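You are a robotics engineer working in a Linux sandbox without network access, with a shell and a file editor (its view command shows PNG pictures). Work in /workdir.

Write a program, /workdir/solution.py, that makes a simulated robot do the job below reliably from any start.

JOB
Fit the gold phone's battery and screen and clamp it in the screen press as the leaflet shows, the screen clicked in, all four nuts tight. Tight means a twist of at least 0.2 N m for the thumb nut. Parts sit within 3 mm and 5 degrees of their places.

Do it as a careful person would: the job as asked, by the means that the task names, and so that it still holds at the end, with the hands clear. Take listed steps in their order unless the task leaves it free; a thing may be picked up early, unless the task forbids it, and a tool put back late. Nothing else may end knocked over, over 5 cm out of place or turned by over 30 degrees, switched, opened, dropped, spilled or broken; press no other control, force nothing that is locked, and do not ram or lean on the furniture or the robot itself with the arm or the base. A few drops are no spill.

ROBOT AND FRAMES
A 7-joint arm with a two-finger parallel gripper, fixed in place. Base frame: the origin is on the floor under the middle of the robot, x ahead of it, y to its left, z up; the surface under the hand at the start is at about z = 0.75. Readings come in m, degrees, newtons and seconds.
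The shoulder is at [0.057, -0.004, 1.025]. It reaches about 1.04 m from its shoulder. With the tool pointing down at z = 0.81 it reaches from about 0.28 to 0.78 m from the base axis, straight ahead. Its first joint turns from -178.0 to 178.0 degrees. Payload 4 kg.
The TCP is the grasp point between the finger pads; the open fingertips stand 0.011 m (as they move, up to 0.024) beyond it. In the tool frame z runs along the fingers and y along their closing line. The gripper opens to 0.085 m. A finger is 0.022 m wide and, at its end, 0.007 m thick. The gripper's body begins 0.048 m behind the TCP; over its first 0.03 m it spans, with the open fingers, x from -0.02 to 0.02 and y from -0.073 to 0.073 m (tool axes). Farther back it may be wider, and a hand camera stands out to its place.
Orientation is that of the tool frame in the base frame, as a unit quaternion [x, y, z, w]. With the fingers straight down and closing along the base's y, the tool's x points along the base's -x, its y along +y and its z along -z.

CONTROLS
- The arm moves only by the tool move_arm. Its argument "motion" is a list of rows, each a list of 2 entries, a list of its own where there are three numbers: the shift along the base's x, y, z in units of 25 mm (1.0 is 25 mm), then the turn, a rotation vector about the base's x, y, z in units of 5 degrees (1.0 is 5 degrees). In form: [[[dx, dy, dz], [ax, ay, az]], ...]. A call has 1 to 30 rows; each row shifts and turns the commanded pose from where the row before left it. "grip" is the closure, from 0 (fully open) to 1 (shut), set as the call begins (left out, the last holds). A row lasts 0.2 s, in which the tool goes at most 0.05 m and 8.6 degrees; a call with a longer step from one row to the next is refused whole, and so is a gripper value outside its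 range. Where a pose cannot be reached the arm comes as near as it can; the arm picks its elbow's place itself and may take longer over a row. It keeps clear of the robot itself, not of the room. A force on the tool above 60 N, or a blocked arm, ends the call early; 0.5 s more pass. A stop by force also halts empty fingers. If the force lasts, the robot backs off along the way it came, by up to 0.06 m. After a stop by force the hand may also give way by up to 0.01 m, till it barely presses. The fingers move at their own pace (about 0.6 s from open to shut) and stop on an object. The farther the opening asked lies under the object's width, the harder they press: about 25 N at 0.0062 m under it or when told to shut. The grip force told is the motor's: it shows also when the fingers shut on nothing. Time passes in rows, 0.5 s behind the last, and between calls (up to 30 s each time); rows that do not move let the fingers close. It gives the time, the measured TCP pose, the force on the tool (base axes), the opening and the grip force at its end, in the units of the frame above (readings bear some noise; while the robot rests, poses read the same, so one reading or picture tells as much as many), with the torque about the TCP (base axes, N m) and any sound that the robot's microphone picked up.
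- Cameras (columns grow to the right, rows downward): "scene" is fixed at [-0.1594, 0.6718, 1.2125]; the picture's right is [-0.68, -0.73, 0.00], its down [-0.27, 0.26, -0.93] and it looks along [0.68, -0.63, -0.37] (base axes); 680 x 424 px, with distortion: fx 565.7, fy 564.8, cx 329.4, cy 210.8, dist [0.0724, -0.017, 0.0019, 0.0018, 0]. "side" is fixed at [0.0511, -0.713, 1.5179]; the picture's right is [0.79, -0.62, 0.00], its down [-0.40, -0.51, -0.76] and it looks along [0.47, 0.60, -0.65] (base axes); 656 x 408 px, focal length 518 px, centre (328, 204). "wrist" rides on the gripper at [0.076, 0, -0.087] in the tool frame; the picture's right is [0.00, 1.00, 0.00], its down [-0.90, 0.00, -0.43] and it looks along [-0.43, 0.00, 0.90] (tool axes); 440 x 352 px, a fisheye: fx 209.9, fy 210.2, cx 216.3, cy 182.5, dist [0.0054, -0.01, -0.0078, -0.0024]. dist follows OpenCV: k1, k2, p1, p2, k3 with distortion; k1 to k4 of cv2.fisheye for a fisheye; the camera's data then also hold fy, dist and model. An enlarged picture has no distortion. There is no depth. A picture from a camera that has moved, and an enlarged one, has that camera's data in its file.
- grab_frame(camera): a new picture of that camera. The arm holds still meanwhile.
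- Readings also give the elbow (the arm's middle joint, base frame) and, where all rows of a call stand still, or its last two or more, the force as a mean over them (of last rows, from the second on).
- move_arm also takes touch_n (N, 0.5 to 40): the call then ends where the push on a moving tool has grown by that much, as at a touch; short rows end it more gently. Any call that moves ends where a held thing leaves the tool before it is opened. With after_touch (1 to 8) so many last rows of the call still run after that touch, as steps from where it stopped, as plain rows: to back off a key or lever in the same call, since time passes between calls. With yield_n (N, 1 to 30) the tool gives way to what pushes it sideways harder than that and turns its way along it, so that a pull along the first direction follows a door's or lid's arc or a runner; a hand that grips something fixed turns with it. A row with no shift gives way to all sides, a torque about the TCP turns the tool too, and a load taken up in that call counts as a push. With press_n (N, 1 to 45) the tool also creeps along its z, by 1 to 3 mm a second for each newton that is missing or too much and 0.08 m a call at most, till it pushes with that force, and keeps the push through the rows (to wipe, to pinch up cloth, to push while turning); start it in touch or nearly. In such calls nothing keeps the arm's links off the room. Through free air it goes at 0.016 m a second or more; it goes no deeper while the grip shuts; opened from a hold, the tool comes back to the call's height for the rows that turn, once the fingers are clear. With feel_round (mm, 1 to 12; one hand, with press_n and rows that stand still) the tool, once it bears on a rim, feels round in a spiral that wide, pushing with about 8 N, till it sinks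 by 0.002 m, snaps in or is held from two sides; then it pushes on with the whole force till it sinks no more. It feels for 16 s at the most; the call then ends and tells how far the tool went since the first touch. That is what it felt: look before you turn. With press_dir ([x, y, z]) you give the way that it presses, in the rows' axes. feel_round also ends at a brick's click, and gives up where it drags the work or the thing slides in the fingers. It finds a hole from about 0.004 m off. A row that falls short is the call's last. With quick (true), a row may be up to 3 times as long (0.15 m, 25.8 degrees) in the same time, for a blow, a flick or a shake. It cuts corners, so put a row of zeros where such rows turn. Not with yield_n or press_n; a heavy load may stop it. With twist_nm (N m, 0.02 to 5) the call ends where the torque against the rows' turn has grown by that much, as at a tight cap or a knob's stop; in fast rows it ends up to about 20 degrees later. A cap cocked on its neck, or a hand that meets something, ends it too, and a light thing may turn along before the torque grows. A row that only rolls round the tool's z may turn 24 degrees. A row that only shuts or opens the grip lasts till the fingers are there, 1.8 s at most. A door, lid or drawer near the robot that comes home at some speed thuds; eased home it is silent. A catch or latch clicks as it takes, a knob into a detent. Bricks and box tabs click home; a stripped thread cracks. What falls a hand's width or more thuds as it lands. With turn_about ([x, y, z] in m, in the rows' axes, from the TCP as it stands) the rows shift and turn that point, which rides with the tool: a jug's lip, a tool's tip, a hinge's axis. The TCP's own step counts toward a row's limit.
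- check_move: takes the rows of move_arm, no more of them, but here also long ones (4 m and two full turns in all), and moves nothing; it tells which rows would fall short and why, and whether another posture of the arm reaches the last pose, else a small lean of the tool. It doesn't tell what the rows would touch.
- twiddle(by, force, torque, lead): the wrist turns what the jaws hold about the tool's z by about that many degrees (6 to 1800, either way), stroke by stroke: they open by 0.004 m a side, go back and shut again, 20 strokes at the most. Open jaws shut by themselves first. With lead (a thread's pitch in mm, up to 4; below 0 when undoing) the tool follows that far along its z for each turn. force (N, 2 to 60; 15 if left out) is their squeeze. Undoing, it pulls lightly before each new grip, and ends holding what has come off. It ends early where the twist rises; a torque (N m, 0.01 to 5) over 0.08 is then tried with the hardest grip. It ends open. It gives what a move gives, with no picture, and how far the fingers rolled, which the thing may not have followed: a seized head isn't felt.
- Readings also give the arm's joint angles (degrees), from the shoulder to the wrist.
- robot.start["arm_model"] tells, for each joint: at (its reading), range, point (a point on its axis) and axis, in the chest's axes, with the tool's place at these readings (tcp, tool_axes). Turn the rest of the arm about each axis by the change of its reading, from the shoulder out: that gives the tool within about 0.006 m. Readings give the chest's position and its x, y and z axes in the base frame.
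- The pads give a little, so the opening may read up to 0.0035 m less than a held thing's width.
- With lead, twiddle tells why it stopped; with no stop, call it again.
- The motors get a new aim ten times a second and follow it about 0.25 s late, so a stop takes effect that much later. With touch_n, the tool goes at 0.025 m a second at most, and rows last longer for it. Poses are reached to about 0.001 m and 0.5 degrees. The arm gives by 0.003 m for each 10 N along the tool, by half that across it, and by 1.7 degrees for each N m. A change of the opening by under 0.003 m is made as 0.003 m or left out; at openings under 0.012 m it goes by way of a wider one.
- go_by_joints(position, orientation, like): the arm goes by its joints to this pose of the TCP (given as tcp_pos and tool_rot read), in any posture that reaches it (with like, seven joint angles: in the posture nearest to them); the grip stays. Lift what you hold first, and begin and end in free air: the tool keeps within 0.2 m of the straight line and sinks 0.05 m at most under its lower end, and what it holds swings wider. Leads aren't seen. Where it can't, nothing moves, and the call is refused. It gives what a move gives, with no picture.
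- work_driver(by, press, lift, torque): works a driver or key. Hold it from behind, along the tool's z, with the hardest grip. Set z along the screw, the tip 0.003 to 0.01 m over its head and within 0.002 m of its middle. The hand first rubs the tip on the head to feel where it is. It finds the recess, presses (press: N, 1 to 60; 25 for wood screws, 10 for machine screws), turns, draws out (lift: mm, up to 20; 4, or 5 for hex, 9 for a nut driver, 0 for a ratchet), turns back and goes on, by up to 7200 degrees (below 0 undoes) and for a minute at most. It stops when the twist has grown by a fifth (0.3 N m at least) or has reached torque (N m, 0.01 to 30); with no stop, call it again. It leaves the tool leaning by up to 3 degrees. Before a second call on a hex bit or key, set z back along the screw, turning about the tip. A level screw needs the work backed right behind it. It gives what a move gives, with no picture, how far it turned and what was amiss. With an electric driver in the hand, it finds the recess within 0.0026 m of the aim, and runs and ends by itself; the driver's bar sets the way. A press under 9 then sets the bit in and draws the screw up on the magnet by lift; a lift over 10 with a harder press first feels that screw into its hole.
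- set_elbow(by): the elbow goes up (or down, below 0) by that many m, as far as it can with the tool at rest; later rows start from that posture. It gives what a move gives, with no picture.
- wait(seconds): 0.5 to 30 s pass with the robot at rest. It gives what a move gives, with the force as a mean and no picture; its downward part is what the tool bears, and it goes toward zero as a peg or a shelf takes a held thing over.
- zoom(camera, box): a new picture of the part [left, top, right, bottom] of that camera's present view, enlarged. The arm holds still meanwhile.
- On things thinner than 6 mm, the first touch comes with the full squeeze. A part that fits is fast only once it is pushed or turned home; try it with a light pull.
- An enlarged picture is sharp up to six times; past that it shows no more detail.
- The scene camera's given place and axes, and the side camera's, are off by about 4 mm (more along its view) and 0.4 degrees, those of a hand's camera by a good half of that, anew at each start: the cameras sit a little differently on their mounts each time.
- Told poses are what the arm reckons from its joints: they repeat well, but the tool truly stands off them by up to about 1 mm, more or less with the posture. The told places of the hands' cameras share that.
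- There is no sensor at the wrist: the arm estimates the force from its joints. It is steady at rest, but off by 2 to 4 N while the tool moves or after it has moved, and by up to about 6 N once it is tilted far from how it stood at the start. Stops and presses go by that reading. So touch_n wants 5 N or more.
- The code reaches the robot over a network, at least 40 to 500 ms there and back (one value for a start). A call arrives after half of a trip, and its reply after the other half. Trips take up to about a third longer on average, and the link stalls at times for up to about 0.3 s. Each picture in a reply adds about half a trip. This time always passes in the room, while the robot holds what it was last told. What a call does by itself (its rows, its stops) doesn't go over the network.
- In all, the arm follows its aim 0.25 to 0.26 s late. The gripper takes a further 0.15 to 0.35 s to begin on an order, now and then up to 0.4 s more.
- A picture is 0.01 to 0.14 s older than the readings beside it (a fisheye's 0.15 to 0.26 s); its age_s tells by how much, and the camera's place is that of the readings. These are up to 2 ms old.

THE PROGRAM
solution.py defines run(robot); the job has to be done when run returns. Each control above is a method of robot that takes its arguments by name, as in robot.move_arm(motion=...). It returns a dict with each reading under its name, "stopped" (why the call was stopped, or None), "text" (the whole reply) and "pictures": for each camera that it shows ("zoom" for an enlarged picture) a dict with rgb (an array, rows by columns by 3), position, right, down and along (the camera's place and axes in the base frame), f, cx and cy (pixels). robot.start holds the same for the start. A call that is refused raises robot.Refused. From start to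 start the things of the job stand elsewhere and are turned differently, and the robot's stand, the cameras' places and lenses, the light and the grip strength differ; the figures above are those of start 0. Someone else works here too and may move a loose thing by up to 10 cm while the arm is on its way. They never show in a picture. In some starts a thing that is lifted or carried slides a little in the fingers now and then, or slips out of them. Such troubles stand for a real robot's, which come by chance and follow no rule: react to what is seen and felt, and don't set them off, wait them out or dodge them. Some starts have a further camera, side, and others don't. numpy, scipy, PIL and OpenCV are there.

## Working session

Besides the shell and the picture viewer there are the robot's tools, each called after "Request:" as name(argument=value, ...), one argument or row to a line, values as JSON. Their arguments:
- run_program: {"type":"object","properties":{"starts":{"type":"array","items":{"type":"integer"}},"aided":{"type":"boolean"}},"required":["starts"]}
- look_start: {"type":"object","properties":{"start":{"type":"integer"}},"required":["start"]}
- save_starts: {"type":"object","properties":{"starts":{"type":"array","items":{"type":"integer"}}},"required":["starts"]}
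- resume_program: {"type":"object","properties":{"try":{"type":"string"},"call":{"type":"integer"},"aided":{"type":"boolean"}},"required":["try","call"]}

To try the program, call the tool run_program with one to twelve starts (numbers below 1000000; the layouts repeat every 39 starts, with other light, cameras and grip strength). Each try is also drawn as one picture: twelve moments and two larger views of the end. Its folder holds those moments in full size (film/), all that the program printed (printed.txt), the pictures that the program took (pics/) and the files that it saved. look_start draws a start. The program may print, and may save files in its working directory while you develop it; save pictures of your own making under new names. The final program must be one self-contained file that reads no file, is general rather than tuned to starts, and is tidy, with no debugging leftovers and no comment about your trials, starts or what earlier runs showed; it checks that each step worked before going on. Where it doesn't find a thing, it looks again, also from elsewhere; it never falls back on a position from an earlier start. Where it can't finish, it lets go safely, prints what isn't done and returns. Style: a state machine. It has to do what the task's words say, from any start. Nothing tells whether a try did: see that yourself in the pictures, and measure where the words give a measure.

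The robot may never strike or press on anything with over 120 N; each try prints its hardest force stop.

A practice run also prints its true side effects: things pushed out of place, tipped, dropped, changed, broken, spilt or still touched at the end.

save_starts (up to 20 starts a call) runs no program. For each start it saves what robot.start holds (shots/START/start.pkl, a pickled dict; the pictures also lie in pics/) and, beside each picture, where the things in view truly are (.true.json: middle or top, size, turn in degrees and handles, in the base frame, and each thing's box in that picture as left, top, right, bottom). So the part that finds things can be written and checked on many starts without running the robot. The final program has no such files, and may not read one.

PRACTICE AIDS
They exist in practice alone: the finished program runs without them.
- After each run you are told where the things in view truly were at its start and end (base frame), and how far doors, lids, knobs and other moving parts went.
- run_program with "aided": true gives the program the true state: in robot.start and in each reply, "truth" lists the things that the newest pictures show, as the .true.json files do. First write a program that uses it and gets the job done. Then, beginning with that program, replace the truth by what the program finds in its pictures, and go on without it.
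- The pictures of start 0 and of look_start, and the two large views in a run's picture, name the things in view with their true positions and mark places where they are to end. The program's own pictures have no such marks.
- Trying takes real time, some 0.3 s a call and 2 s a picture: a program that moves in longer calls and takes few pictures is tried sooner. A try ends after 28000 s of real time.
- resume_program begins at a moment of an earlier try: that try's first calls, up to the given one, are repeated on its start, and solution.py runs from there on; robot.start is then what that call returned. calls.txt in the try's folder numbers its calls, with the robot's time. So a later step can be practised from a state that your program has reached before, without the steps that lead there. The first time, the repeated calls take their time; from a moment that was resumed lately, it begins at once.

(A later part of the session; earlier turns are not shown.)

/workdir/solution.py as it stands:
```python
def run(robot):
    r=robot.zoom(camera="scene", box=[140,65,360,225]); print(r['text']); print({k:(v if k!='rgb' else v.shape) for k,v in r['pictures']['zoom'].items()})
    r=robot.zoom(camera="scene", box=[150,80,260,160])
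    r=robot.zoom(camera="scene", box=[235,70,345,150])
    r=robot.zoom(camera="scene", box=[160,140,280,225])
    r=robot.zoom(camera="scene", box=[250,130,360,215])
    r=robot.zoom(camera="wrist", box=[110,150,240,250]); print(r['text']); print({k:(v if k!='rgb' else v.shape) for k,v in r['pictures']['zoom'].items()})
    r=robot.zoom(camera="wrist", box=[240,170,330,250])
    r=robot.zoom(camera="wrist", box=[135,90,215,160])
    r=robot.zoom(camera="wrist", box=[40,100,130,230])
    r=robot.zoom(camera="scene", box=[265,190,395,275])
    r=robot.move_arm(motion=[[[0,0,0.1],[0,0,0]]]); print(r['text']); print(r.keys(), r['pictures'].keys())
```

View /workdir/pics/a.png

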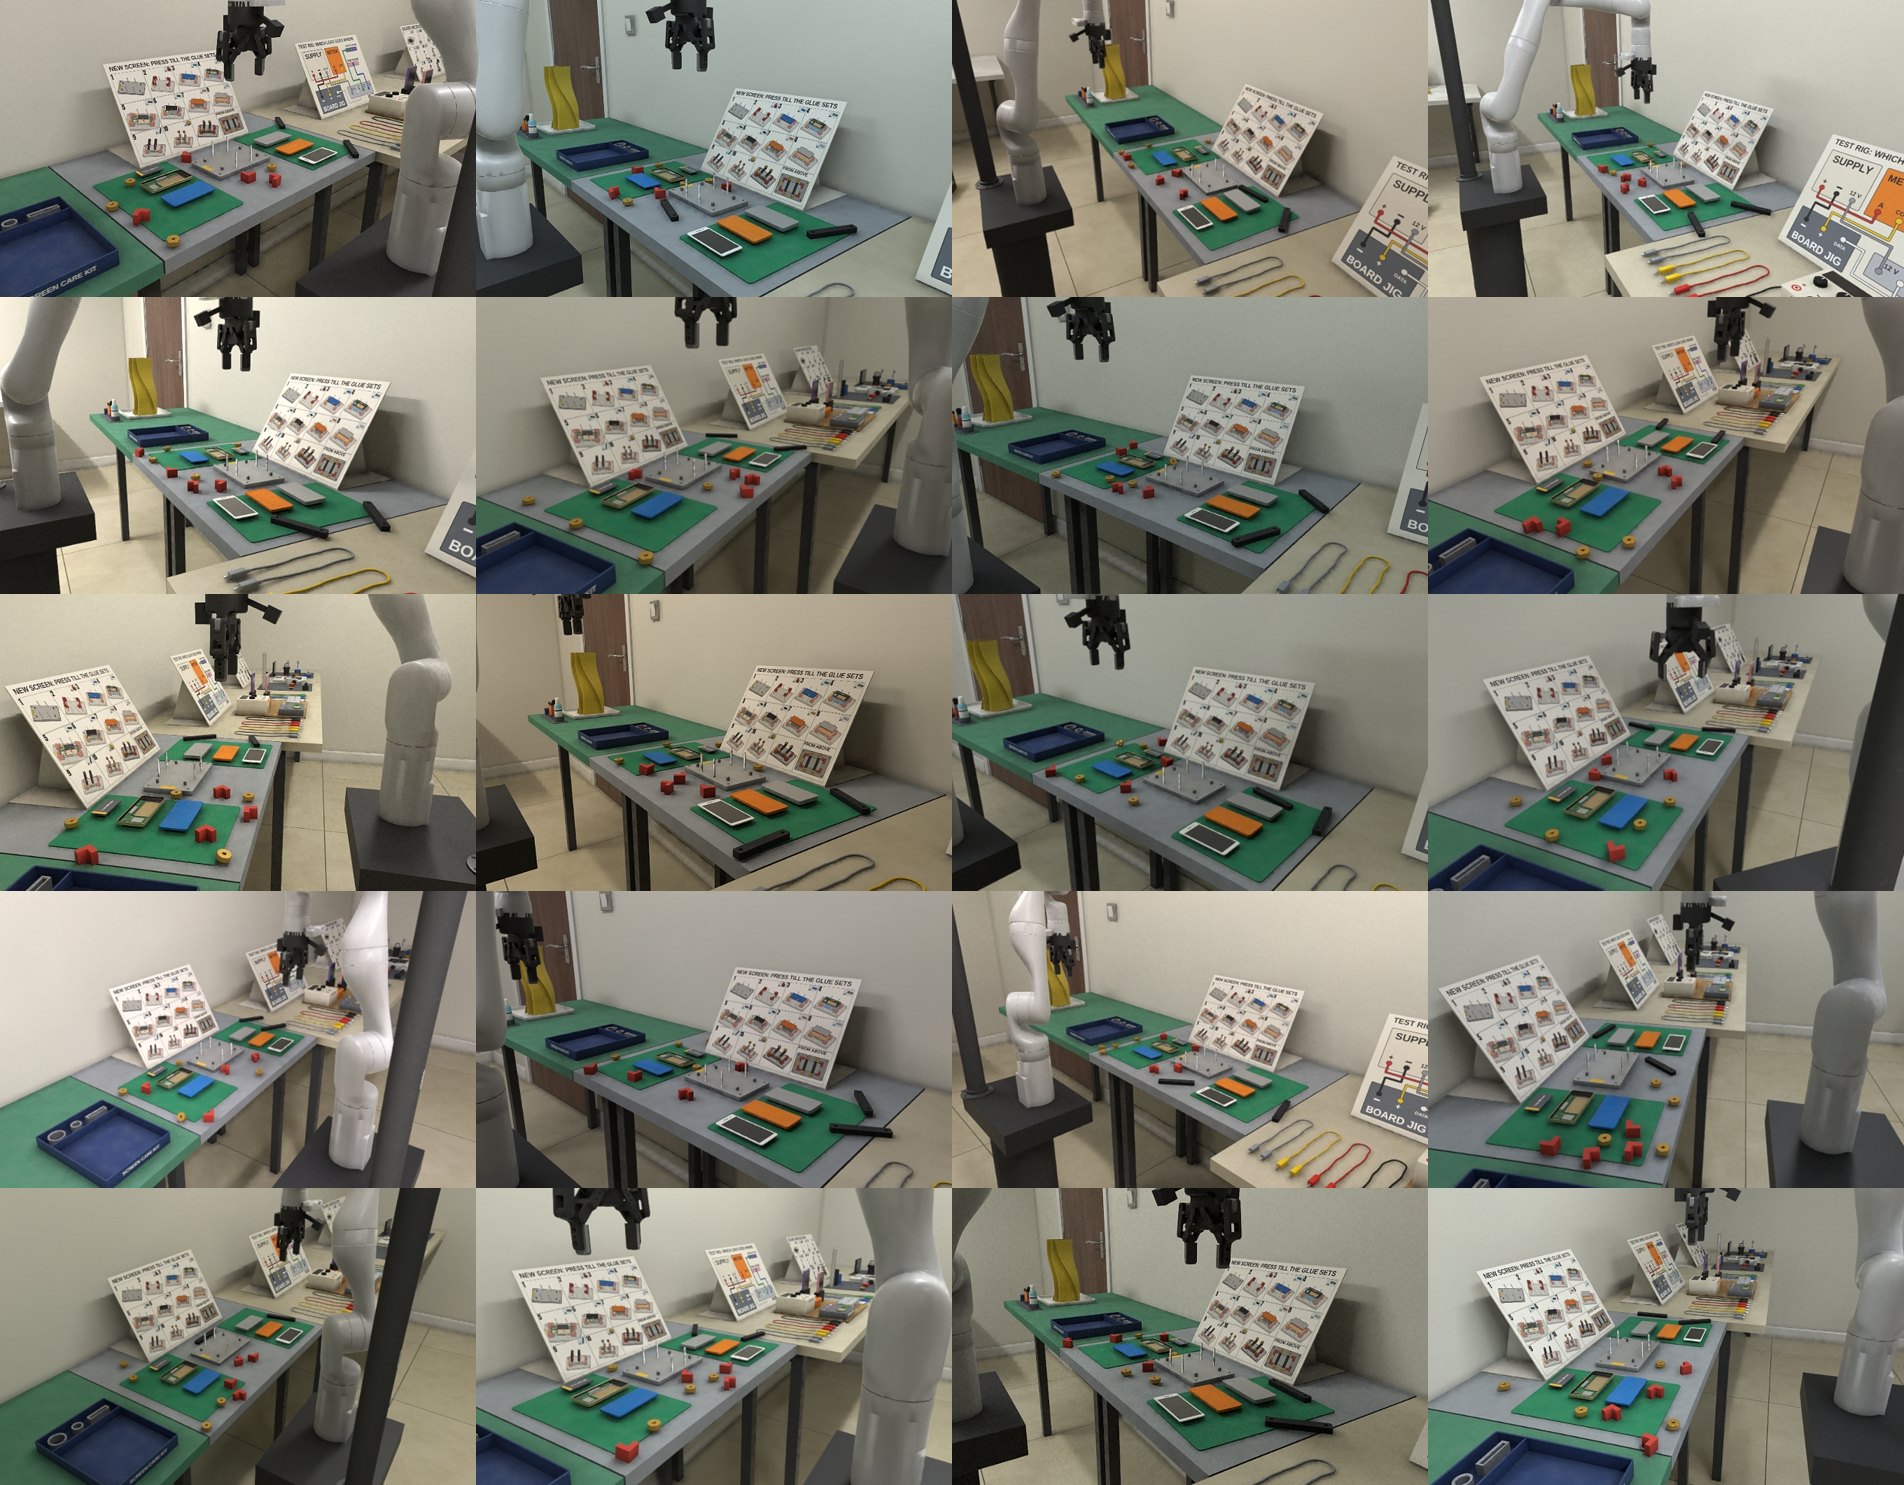

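```bash
mkdir -p /workdir/dev; cd /workdir; cat > dev/base0.py <<'E'
import numpy as np, cv2, pickle, time
from scipy.spatial.transform import Rotation as Rot
DOWN=np.array([[-1.,0,0],[0,1,0],[0,0,-1]])
def rz(d): return Rot.from_euler('z',d,degrees=True).as_matrix()
def down(yaw): return rz(yaw)@DOWN
class Arm:
    def __init__(s,robot):
        s.r=robot; s.last=robot.start
        s.K=None
        if 'wrist' in robot.start['pictures']: s.K=robot.start['pictures']['wrist']
        else: s.K=robot.grab_frame(camera='wrist')['pictures']['wrist']
        if 'tcp_pos' not in s.last: s.last=robot.wait(seconds=0.5)
    @property
    def p(s): return np.array(s.last['tcp_pos'])
    @property
    def R(s): return Rot.from_quat(s.last['tool_rot']).as_matrix()
    def rows(s,dp,rv=(0,0,0),step=0.045,ang=8,n=None):
        dp=np.array(dp,float); rv=np.array(rv,float)
        n=n or max(1,int(np.ceil(max(np.linalg.norm(dp)/step,np.linalg.norm(rv)/ang))))
        return [[(dp/n/0.025).tolist(),(rv/n/5).tolist()]]*n
    def mv(s,rows,say=None,**k):
        for i in range(0,len(rows),30):
            s.last=s.r.move_arm(motion=rows[i:i+30],**k)
            if s.last['stopped']: break
        if say or s.last['stopped']: s.say(say)
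        return s.last
    def say(s,tag=''):
        l=s.last
        extra=[x for x in l['text'].split('\n') if not x.startswith(('clock','tcp_pos','tool_rot','wrist_','finger_gap','gripper_force','joint','elbow','chest'))]
        print(tag,l['clock'],l['tcp_pos'],np.round(Rot.from_matrix(s.R@DOWN.T).as_euler('xyz',degrees=True),2),'F',l['wrist_force'],'T',l['wrist_torque'],'gap',l['finger_gap'],l['gripper_force'],extra)
    def go(s,p,R=None,step=0.045,**k):
        R=s.R if R is None else R
        rv=Rot.from_matrix(R@s.R.T).as_rotvec(degrees=True)
        return s.mv(s.rows(np.array(p)-s.p,rv,step),**k)
    def grip(s,gap,n=1,**k): return s.mv([[[0,0,0],[0,0,0]]]*n,grip=float(np.clip(1-gap/0.085,0,1)),**k)
    def wzoom(s,pt,half):
        R=s.R; c=s.p+R@[0.076,0,-0.087]
        A=R@np.array([[0,1,0],[-0.9027,0,-0.4302],[-0.4302,0,0.9027]]).T
        q=A.T@(np.array(pt)-c); r=np.hypot(*q[:2]); th=np.arctan2(r,q[2])
        u=s.K['cx']+s.K['f']*th*q[0]/r; v=s.K['cy']+s.K['f']*th*q[1]/r
        h=half/np.linalg.norm(q)*s.K['f']
        return s.r.zoom(camera='wrist',box=[int(max(0,u-h)),int(max(0,v-h)),int(min(440,u+h)),int(min(352,v+h))])
    def szoom(s,pt,half,cam='scene'):
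        if not hasattr(s,cam): setattr(s,cam,s.r.start['pictures'][cam] if cam in s.r.start['pictures'] else s.r.grab_frame(camera=cam)['pictures'][cam])
        K=getattr(s,cam); q=np.array([K['right'],K['down'],K['along']])@(np.array(pt)-K['position'])
        u=K['cx']+K['f']*q[0]/q[2]; v=K['cy']+K['f']*q[1]/q[2]; h=half/q[2]*K['f']
        return s.r.zoom(camera=cam,box=[int(u-h*1.6),int(v-h),int(u+h*1.6),int(v+h)])
E
cat > dev/e1.py <<'E'
def run(robot):
    a=Arm(robot); t=time.time()
    C=np.array([0.592,-0.02,0.765])
    for yaw,off,z in [(0,(0,0),0.92),(90,(0,0),0.92),(-45,(0,0),0.92),(0,(-0.1,0),0.88),(0,(-0.04,0.1),0.88),(0,(-0.04,-0.1),0.88)]:
        R=down(yaw); p=C+[off[0],off[1],0]-R@[0.076,0,0]; p[2]=z
        a.go(p,R,say='go'); a.go(p,R,say='go2'); print(p)
        r=a.wzoom(C,0.11); print(r['text'], r.keys(), time.time()-t)
    for pt,h in [([0.594,0.185,0.765],0.07),([0.676,0.185,0.763],0.045),([0.475,0.016,0.762],0.028),([0.476,-0.074,0.758],0.025),([0.436,-0.23,0.762],0.07),([0.406,-0.353,0.759],0.07)]:
        R=down(0); p=np.array(pt)-R@[0.076,0,0]-[0.03,0,0]; p[2]=0.85
        a.go(p,R,say='go'); a.wzoom(pt,h)
    print(robot.check_move(motion=[[[20,0,0],[0,0,0]]])['text'])
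    print(r['truth'])
    print(time.time()-t)
E
cat dev/base0.py dev/e1.py > solution.py
cat > dev/mont.py <<'E'
import sys,glob
from PIL import Image, ImageDraw
# usage: mont.py out cols size files...
out,cols,size=sys.argv[1],int(sys.argv[2]),int(sys.argv[3]); fs=sys.argv[4:]
ims=[Image.open(f).convert('RGB') for f in fs]
ims=[i.resize((size,int(i.height*size/i.width)),Image.LANCZOS) for i in ims]
H=max(i.height for i in ims); rows=(len(ims)+cols-1)//cols
m=Image.new('RGB',(size*cols,H*rows))
for j,i in enumerate(ims):
    ImageDraw.Draw(i).text((3,3),fs[j].split('/')[-1],fill=(255,255,0)); m.paste(i,((j%cols)*size,(j//cols)*H))
m.save(out)
E
```

```text
(no output)
```

Request:
run_program(
  starts=[0],
  aided=true,
)

```text
start 0: the program ran to its end; ended at 29 s after 31 calls; force stops 0; side effects: none; picture: runs/003_start0/film.png
truly, at the start (base frame, m): corner stop middle [0.489, 0.321, 0.765], turned 130.0 degrees; corner stop middle [0.417, -0.015, 0.762], turned 16.0 degrees; corner stop middle [0.683, 0.056, 0.762], turned -142.0 degrees; corner stop middle [0.475, 0.016, 0.762], turned -90.0 degrees; silicone pad middle [0.506, 0.185, 0.763], turned -90.0 degrees; phone body middle [0.594, 0.185, 0.765], turned -90.0 degrees; slim battery middle [0.676, 0.185, 0.763], turned -90.0 degrees; rubber cushion middle [0.522, -0.23, 0.764], turned -90.0 degrees; pressure plate middle [0.61, -0.23, 0.765], turned -90.0 degrees; clamp bar middle [0.406, -0.353, 0.759], turned -134.0 degrees; clamp bar middle [0.712, -0.385, 0.758], turned -129.0 degrees; phone screen middle [0.436, -0.23, 0.762], turned -90.0 degrees; thumb nut middle [0.579, 0.341, 0.758], turned -51.0 degrees; thumb nut middle [0.476, -0.074, 0.758], turned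 59.0 degrees; thumb nut middle [0.379, 0.318, 0.758], turned 15.0 degrees; thumb nut middle [0.65, 0.256, 0.761], turned 176.0 degrees
truly, at the end (base frame, m): corner stop middle [0.489, 0.321, 0.765], turned 130.0 degrees; corner stop middle [0.417, -0.015, 0.762], turned 16.0 degrees; corner stop middle [0.683, 0.056, 0.762], turned -142.0 degrees; corner stop middle [0.475, 0.016, 0.762], turned -90.0 degrees; silicone pad middle [0.506, 0.185, 0.763], turned -90.0 degrees; phone body middle [0.594, 0.185, 0.765], turned -90.0 degrees; slim battery middle [0.676, 0.185, 0.763], turned -90.0 degrees; rubber cushion middle [0.522, -0.23, 0.764], turned -90.0 degrees; pressure plate middle [0.61, -0.23, 0.765], turned -90.0 degrees; clamp bar middle [0.406, -0.353, 0.759], turned -134.0 degrees; clamp bar middle [0.712, -0.385, 0.758], turned -129.0 degrees; phone screen middle [0.436, -0.23, 0.762], turned -90.0 degrees; thumb nut middle [0.579, 0.341, 0.758], turned -51.0 degrees; thumb nut middle [0.476, -0.074, 0.758], turned 59.0 degrees; thumb nut middle [0.379, 0.318, 0.758], turned 15.0 degrees; thumb nut middle [0.65, 0.256, 0.761], turned 176.0 degrees
8, -0.21] gap 0.0851 0.2 []
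would fall short: row 1 (row 1: joint 7 at its end (1 is at the shoulder); short by 0.401 m and 0.0 degrees; no clear posture reaches the last pose from here)
[{'name': 'corner stop', 'centre': [0.489, 0.321, 0.765], 'size': [0.028, 0.028, 0.024], 'yaw': 130.0, 'tilt': 0, 'foot_top_z': [0.753, 0.777]}, {'name': 'corner stop', 'centre': [0.417, -0.015, 0.762], 'size': [0.028, 0.028, 0.024], 'yaw': 16.0, 'tilt': 0, 'foot_top_z': [0.75, 0.774]}, {'name': 'corner stop', 'centre': [0.683, 0.056, 0.762], 'size': [0.028, 0.028, 0.024], 'yaw': -142.0, 'tilt': 0, 'foot_top_z': [0.75, 0.774]}, {'name': 'corner stop', 'centre': [0.475, 0.016, 0.762], 'size': [0.028, 0.028, 0.024], 'yaw': -90.0, 'tilt': 0, 'foot_top_z': [0.75, 0.774]}, {'name': 'silicone pad', 'centre': [0.506, 0.185, 0.763], 'size': [0.122, 0.058, 0.005], 'yaw': -90.0, 'tilt': 0, 'foot_top_z': [0.761, 0.766]}, {'name': 'phone body', 'centre': [0.594, 0.185, 0.765], 'size': [0.122, 0.058, 0.007], 'yaw': -90.0, 'tilt': 0, 'foot_top_z': [0.761, 0.768]}, {'name': 'slim battery', 'centre': [0.676, 0.185, 0.763], 'size': [0.068, 0.034, 0.004], 'yaw': -90.0, 'tilt': 0, 'foot_top_z': [0.761, 0.765]}, {'name': 'rubber cushion', 'centre': [0.522, -0.23, 0.764], 'size': [0.122, 0.058, 0.006], 'yaw': -90.0, 'tilt': 0, 'foot_top_z': [0.761, 0.767]}, {'name': 'pressure plate', 'centre': [0.61, -0.23, 0.765], 'size': [0.122, 0.058, 0.009], 'yaw': -90.0, 'tilt': 0, 'foot_top_z': [0.761, 0.77]}, {'name': 'clamp bar', 'centre': [0.406, -0.353, 0.759], 'size': [0.018, 0.118, 0.012], 'yaw': -134.0, 'tilt': 0, 'foot_top_z': [0.753, 0.765]}, {'name': 'clamp bar', 'centre': [0.712, -0.385, 0.758], 'size': [0.018, 0.118, 0.012], 'yaw': -129.0, 'tilt': 3, 'foot_top_z': [0.75, 0.767]}, {'name': 'phone screen', 'centre': [0.436, -0.23, 0.762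], 'size': [0.119, 0.055, 0.002], 'yaw': -90.0, 'tilt': 0, 'foot_top_z': [0.761, 0.763]}, {'name': 'thumb nut', 'centre': [0.579, 0.341, 0.758], 'size': [0.026, 0.025, 0.016], 'yaw': -51.0, 'tilt': 0, 'foot_top_z': [0.75, 0.766]}, {'name': 'thumb nut', 'centre': [0.476, -0.074, 0.758], 'size': [0.026, 0.025, 0.016], 'yaw': 59.0, 'tilt': 0, 'foot_top_z': [0.75, 0.766]}, {'name': 'thumb nut', 'centre': [0.379, 0.318, 0.758], 'size': [0.026, 0.025, 0.016], 'yaw': 15.0, 'tilt': 0, 'foot_top_z': [0.75, 0.766]}, {'name': 'thumb nut', 'centre': [0.65, 0.256, 0.761], 'size': [0.026, 0.025, 0.016], 'yaw': 176.0, 'tilt': 0, 'foot_top_z': [0.753, 0.769]}]
39.70021390914917
```

```bash
cd /workdir; cut -c1-260 runs/003_start0/printed.txt | head -24; python3 dev/mont.py pics/a.png 4 440 runs/003_start0/pics/*zoom.png; cat runs/003_start0/pics/*zoom.json | head -c 600
```

```text
go 1.9 [0.6681, -0.0195, 0.9195] [0.   0.11 0.  ] F [0.4, -2.0, 2.3] T [0.24, -0.06, -0.17] gap 0.0851 0.1 []
go2 2.8 [0.6684, -0.0203, 0.9208] [0. 0. 0.] F [-1.0, -2.0, 2.8] T [0.26, -0.21, -0.18] gap 0.0851 0.0 []
[ 0.668 -0.02   0.92 ]
1.48 times; it has an f, cx and cy of its own dict_keys(['stopped', 'text', '1.48 times; it has an f, cx and cy of its own', 'truth', 'pictures']) 3.960757255554199
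go 5.4 [0.6311, 0.0155, 0.9194] [-0.19 -0.18 40.75] F [-0.4, -1.3, 0.8] T [0.13, -0.05, -0.13] gap 0.0851 0.1 ['out of reach, approached as far as the arm can: row 6 (row 6: joint 6, 7 at its end (1 is at the shoulder); short by 0.003 m and 4.0 degrees)']
go2 6.2 [0.6288, 0.0169, 0.9196] [-0.3  -0.13 41.33] F [1.0, -1.3, 1.5] T [0.1, 0.2, -0.04] gap 0.0851 0.0 ['out of reach, approached as far as the arm can: row 1 (row 1: joint 6, 7 at its end (1 is at the shoulder); short by 0.006 m and 6.0 degrees)']
[0.592 0.056 0.92 ]
1.58 times; it has an f, cx and cy of its own dict_keys(['stopped', 'text', '1.58 times; it has an f, cx and cy of its own', 'truth', 'pictures']) 8.251414775848389
go 9.2 [0.6459, -0.0735, 0.9192] [ -0.17  -0.19 -45.03] F [0.2, 0.1, 0.8] T [-0.09, -0.04, -0.2] gap 0.0851 0.0 []
go2 10.0 [0.6452, -0.0738, 0.921] [  0.24  -0.27 -44.77] F [-0.6, -0.1, -0.7] T [-0.06, -0.14, -0.17] gap 0.0851 0.1 []
[ 0.64574012 -0.07374012  0.92      ]
1.48 times; it has an f, cx and cy of its own dict_keys(['stopped', 'text', '1.48 times; it has an f, cx and cy of its own', 'truth', 'pictures']) 13.103462934494019
go 11.9 [0.5674, -0.0197, 0.8794] [-0.11  0.46 -0.  ] F [-0.3, -1.3, 0.6] T [0.23, 0.03, -0.15] gap 0.0851 0.1 []
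go2 12.8 [0.5679, -0.0196, 0.8806] [ 0.23 -0.11 -0.11] F [-1.1, -1.5, 0.8] T [0.2, -0.19, -0.1] gap 0.0851 0.1 []
[ 0.568 -0.02   0.88 ]
1.80 times; it has an f, cx and cy of its own dict_keys(['stopped', 'text', '1.80 times; it has an f, cx and cy of its own', 'truth', 'pictures']) 17.11030411720276
go 14.1 [0.6286, 0.0801, 0.8792] [-0.46  0.11 -0.12] F [-0.5, 0.3, -0.2] T [-0.19, -0.04, -0.13] gap 0.0851 0.0 []
go2 14.9 [0.627, 0.0796, 0.8805] [ 0.34 -0.11 -0.11] F [-0.8, -0.1, -0.3] T [-0.04, -0.16, -0.12] gap 0.0851 0.0 []
[0.628 0.08  0.88 ]
0.83 times; it has an f, cx and cy of its own dict_keys(['stopped', 'text', '0.83 times; it has an f, cx and cy of its own', 'truth', 'pictures']) 20.194159746170044
go 16.9 [0.6286, -0.1202, 0.8799] [-0.   -0.11  0.11] F [0.0, -0.3, 0.4] T [0.08, -0.05, -0.22] gap 0.0851 0.1 []
go2 17.7 [0.6279, -0.1199, 0.8802] [-0.11 -0.11  0.11] F [0.0, -1.7, 0.9] T [0.24, -0.04, -0.23] gap 0.0851 0.0 []
[ 0.628 -0.12   0.88 ]
0.83 times; it has an f, cx and cy of its own dict_keys(['stopped', 'text', '0.83 times; it has an f, cx and cy of its own', 'truth', 'pictures']) 23.684756755828857
{"position": [0.5935, -0.0209, 1.008], "right": [-0.0001, 1.0, 0.0006], "down": [0.9026, -0.0003, 0.4305], "along": [0.4305, 0.0007, -0.9026], "f": 310.2, "cx": 220.7, "cy": 430.5, "age_s": 0.233}{"position": [0.572, -0.0334, 1.007], "right": [-0.6601, 0.7512, -0.0039], "down": [0.6758, 0.5961, 0.4337], "along": [0.3281, 0.2836, -0.9011], "f": 332.2, "cx": 228.0, "cy": 396.7, "age_s": 0.236}{"position": [0.5915, -0.021, 1.0079], "right": [0.7047, 0.7094, 0.0056], "down": [0.6373, -0.6366, 0.4343], "along": [0.3116, -0.3025, -0.9008], "f": 310.2, "cx": 220.7, "cy": 430.5, "age_s": 0.224}{"posit
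```

View /workdir/pics/a.png

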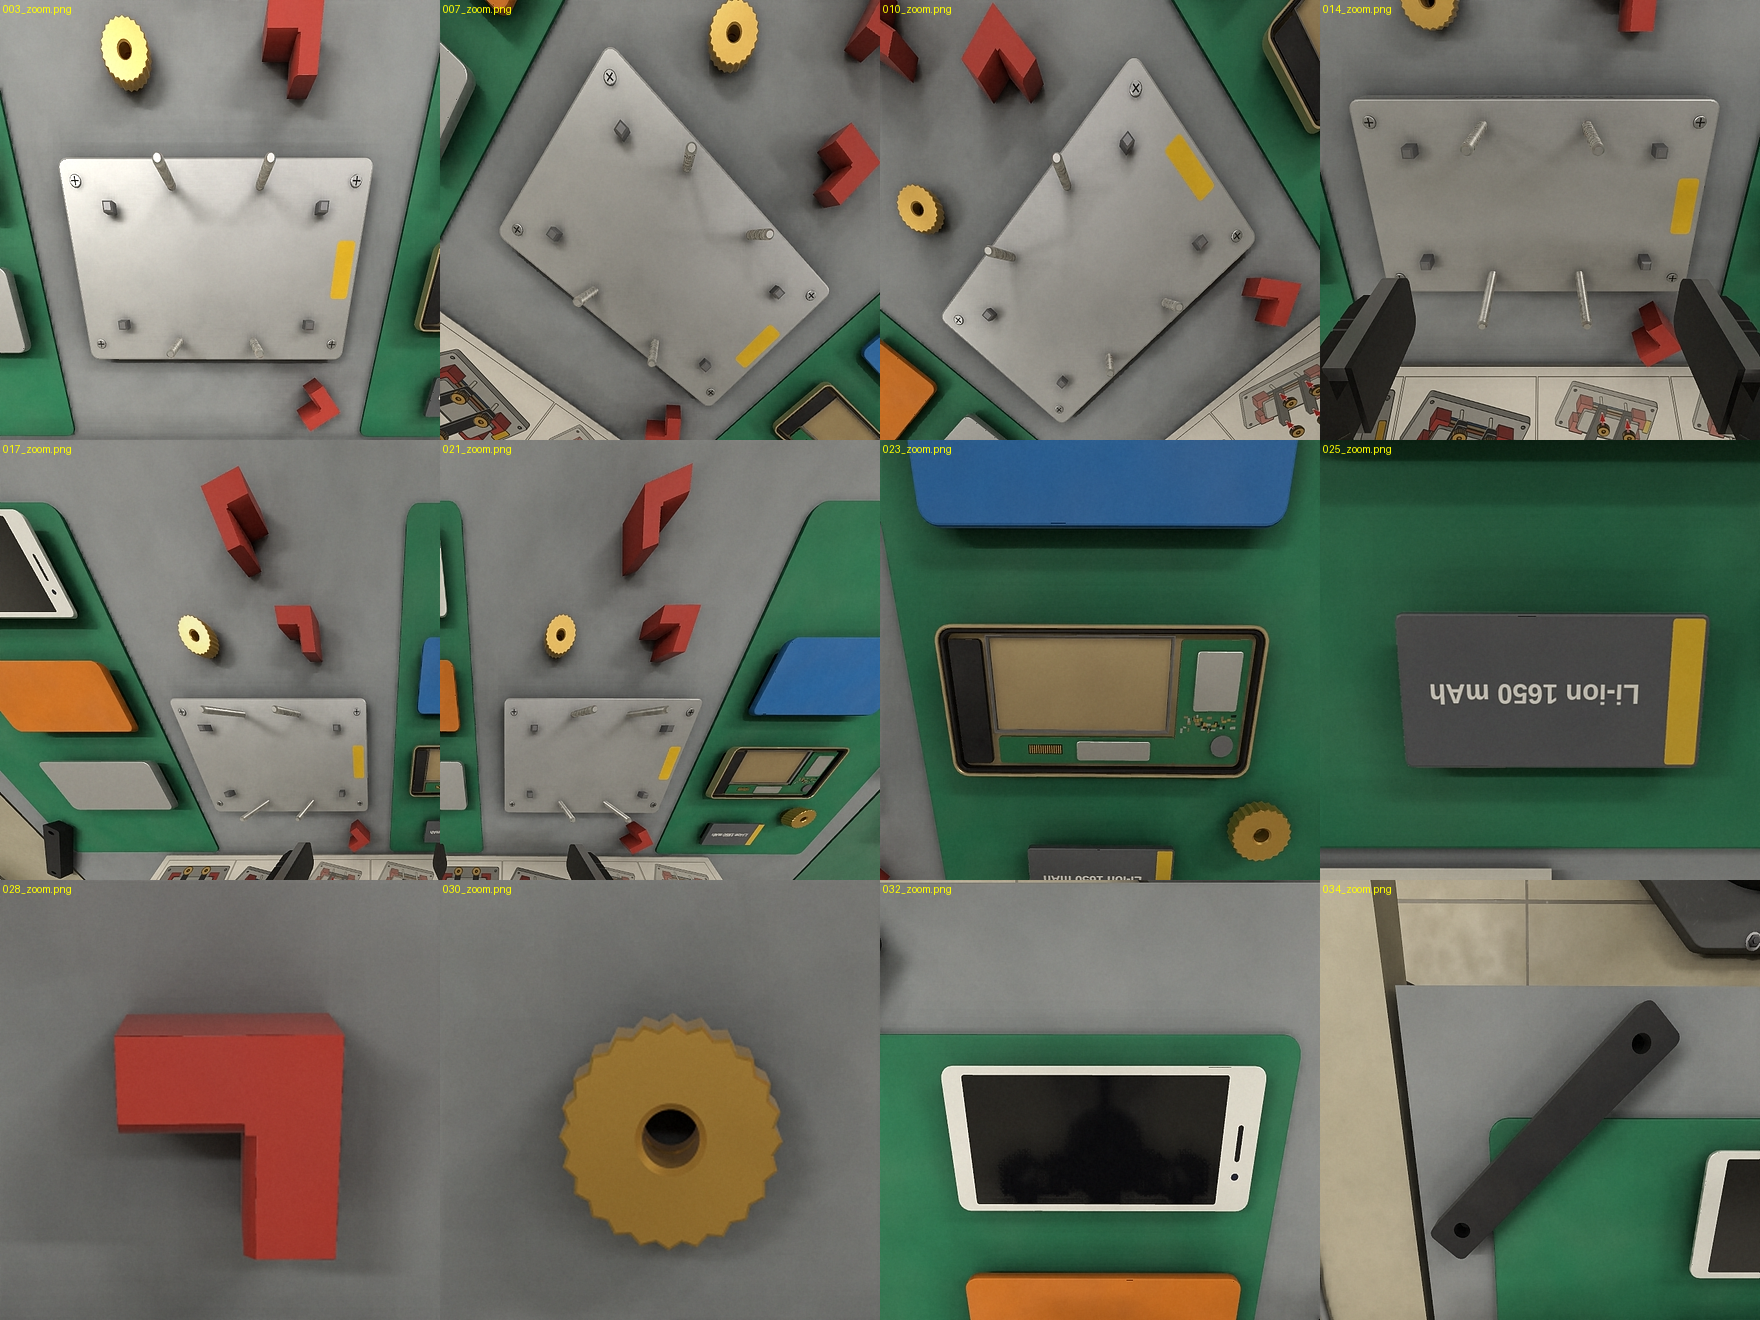

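```bash
cd /workdir; cat > dev/e2.py <<'E'
def run(robot):
    a=Arm(robot); t=time.time()
    Z=[[[0,0,0],[0,0,0]]]
    a.go([0.5,0,0.95],down(-90),say='a'); a.go([0.55,0,0.92],down(-179.9),say='b')
    for i in range(2): a.last=robot.wait(seconds=1); a.say('wait')
    for i in range(2): a.mv(Z,say='zero')
    for ax in range(3):
        for sg in [1]*5+[-1]*6:
            d=np.zeros(3); d[ax]=sg*0.0003; a.mv(a.rows(d),say=f'step{ax}{sg:+d}')
    for g in [0.1,0.2,0.3,0.4,0.5,0.6,0.7,0.8,0.9,1.0,0.5,0]:
        a.mv(Z,grip=g,say=f'grip{g}')
        if g in (0.3,0.7,1.0,0): robot.zoom(camera='wrist',box=[120,140,320,340]); a.szoom(a.p+[0,0,0.04],0.09)
    print(time.time()-t)
    # stop
    a.go([0.475,0.016,0.83],down(-180),say='over',grip=0.5)
    a.go([0.475,0.016,0.780],say='down')
    a.grip(0,say='shut')
    a.wzoom(a.p-[0,0,0.015],0.03)
    a.go([0.475,0.016,1.0],say='up')
    a.wzoom(a.p-[0,0,0.015],0.03)
    c=robot.start['pictures']['scene']['position']; d=c-np.array([0.45,0.2,1.1]); d/=np.linalg.norm(d); d[2]-=0.35; d/=np.linalg.norm(d)
    ax=np.cross([0,0,-1],d); ang=np.arccos(-d[2]); R=Rot.from_rotvec(ax/np.linalg.norm(ax)*ang).as_matrix()@down(180)
    a.go([0.45,0.2,1.1],R,say='show')
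    a.szoom(a.p+a.R@[0,0,0.02],0.05)
    a.go([0.475,0.016,1.0],down(180),say='back')
    a.go([0.475,0.016,0.80],down(180))
    a.go([0.475,0.016,0.775],touch_n=6,say='put'); a.grip(0.045,say='open')
    a.go([0.475,0.016,0.84]); a.go([0.476,-0.074,0.84]); a.go([0.476,-0.074,0.778]); a.grip(0,say='nut')
    a.go([0.475,0.016,1.0],say='up')
    a.wzoom(a.p-[0,0,0.015],0.03)
    a.go([0.45,0.2,1.1],R,say='show')
    a.szoom(a.p+a.R@[0,0,0.02],0.05)
    a.go([0.475,0.016,1.0],down(180),say='back')
    a.go([0.476,-0.074,0.80],down(180)); a.go([0.476,-0.074,0.772],touch_n=6,say='put'); a.grip(0.045,say='open')
    a.go([0.476,-0.074,0.84]); a.go([0.40,-0.09,0.84])
    for g in [0,0.15,0.3,0.45,0.6,0.8,1.0]:
        a.go([0.40,-0.09,0.782],grip=g); a.mv(Z*2)
        a.go([0.40,-0.09,0.755],step=0.001,touch_n=6,say=f'table {g}')
        a.last=robot.wait(seconds=0.5); a.say('w')
        a.go([0.40,-0.09,0.782])
    print(time.time()-t)
E
cat dev/base0.py dev/e2.py > solution.py
```

```text
(no output)
```

Request:
run_program(
  starts=[0],
  aided=true,
)

```text
start 0: the program ran to its end; ended at 145 s after 120 calls; force stops 0; side effects: none; picture: runs/004_start0/film.png
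truly, at the start (base frame, m): corner stop middle [0.489, 0.321, 0.765], turned 130.0 degrees; corner stop middle [0.417, -0.015, 0.762], turned 16.0 degrees; corner stop middle [0.683, 0.056, 0.762], turned -142.0 degrees; corner stop middle [0.475, 0.016, 0.762], turned -90.0 degrees; silicone pad middle [0.506, 0.185, 0.763], turned -90.0 degrees; phone body middle [0.594, 0.185, 0.765], turned -90.0 degrees; slim battery middle [0.676, 0.185, 0.763], turned -90.0 degrees; rubber cushion middle [0.522, -0.23, 0.764], turned -90.0 degrees; pressure plate middle [0.61, -0.23, 0.765], turned -90.0 degrees; clamp bar middle [0.406, -0.353, 0.759], turned -134.0 degrees; clamp bar middle [0.712, -0.385, 0.758], turned -129.0 degrees; phone screen middle [0.436, -0.23, 0.762], turned -90.0 degrees; thumb nut middle [0.579, 0.341, 0.758], turned -51.0 degrees; thumb nut middle [0.476, -0.074, 0.758], turned 59.0 degrees; thumb nut middle [0.379, 0.318, 0.758], turned 15.0 degrees; thumb nut middle [0.65, 0.256, 0.761], turned 176.0 degrees
truly, at the end (base frame, m): corner stop middle [0.489, 0.321, 0.765], turned 130.0 degrees; corner stop middle [0.417, -0.015, 0.762], turned 16.0 degrees; corner stop middle [0.683, 0.056, 0.762], turned -142.0 degrees; corner stop middle [0.475, 0.017, 0.762], turned -90.0 degrees; silicone pad middle [0.506, 0.185, 0.763], turned -90.0 degrees; phone body middle [0.594, 0.185, 0.765], turned -90.0 degrees; slim battery middle [0.676, 0.185, 0.763], turned -90.0 degrees; rubber cushion middle [0.522, -0.23, 0.764], turned -90.0 degrees; pressure plate middle [0.61, -0.23, 0.765], turned -90.0 degrees; clamp bar middle [0.406, -0.353, 0.759], turned -134.0 degrees; clamp bar middle [0.712, -0.385, 0.758], turned -129.0 degrees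; phone screen middle [0.436, -0.23, 0.762], turned -90.0 degrees; thumb nut middle [0.579, 0.341, 0.758], turned -51.0 degrees; thumb nut middle [0.476, -0.074, 0.758], turned 64.0 degrees; thumb nut middle [0.379, 0.318, 0.758], turned 15.0 degrees; thumb nut middle [0.65, 0.256, 0.761], turned 176.0 degrees
0.05] gap 0.0728 0.0 ["stopped in row 18: the force on the tool changed by as much as was asked; the commanded pose now lies on the row's line, as far along as the tool got"]
w 107.2 [0.4004, -0.09, 0.7655] [ -0.23   0.   180.  ] F [-1.1, -0.4, 1.8] T [0.05, -0.16, -0.05] gap 0.0728 0.0 ['mean force: [-1.14, -0.31, 1.85]']
table 0.3 114.0 [0.4002, -0.0903, 0.769] [ -0.23   0.   180.  ] F [-1.2, 0.8, 2.4] T [-0.24, -0.2, -0.15] gap 0.0596 0.1 ["stopped in row 16: the force on the tool changed by as much as was asked; the commanded pose now lies on the row's line, as far along as the tool got"]
w 115.1 [0.4002, -0.0903, 0.769] [ -0.23   0.   180.  ] F [-1.2, 0.8, 2.4] T [-0.22, -0.2, -0.16] gap 0.0596 0.2 ['mean force: [-1.2, 0.78, 2.41]']
table 0.45 121.6 [0.4008, -0.09, 0.7714] [-1.1e-01  1.1e-01  1.8e+02] F [0.0, -0.8, 2.5] T [0.0, -0.13, -0.24] gap 0.0468 0.7 ["stopped in row 14: the force on the tool changed by as much as was asked; the commanded pose now lies on the row's line, as far along as the tool got"]
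w 122.7 [0.4008, -0.09, 0.7714] [-1.1e-01  1.1e-01  1.8e+02] F [0.1, -1.0, 2.3] T [0.01, -0.14, -0.22] gap 0.0468 0.5 ['mean force: [0.08, -0.97, 2.3]']
table 0.6 128.7 [0.4, -0.0898, 0.7733] [  -0.34   -0.23 -180.  ] F [-0.5, -0.9, 1.7] T [0.01, -0.06, -0.18] gap 0.0336 0.6 ["stopped in row 12: the force on the tool changed by as much as was asked; the commanded pose now lies on the row's line, as far along as the tool got"]
w 129.8 [0.4001, -0.0898, 0.7733] [  -0.34   -0.23 -180.  ] F [-0.4, -0.9, 1.5] T [-0.01, -0.07, -0.18] gap 0.0336 0.3 ['mean force: [-0.43, -0.92, 1.61]']
table 0.8 135.9 [0.4003, -0.0903, 0.7744] [  -0.34   -0.23 -179.88] F [-1.1, -0.7, 1.5] T [0.11, -0.24, -0.09] gap 0.0168 0.0 ["stopped in row 12: the force on the tool changed by as much as was asked; the commanded pose now lies on the row's line, as far along as the tool got"]
w 137.0 [0.4004, -0.0903, 0.7744] [  -0.34   -0.23 -180.  ] F [-1.2, -0.6, 1.3] T [0.1, -0.24, -0.09] gap 0.0168 0.0 ['mean force: [-1.19, -0.69, 1.45]']
table 1.0 142.5 [0.3996, -0.0896, 0.774] [-3.4e-01 -1.1e-01 -1.8e+02] F [-0.6, -0.8, 1.9] T [0.0, -0.11, -0.19] gap 0.0 20.2 ["stopped in row 10: the force on the tool changed by as much as was asked; the commanded pose now lies on the row's line, as far along as the tool got"]
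w 143.6 [0.3997, -0.0896, 0.774] [-3.4e-01 -1.1e-01 -1.8e+02] F [-0.5, -0.7, 1.7] T [-0.01, -0.14, -0.2] gap 0.0 20.0 ['mean force: [-0.55, -0.7, 1.73]']
165.23723435401917
```

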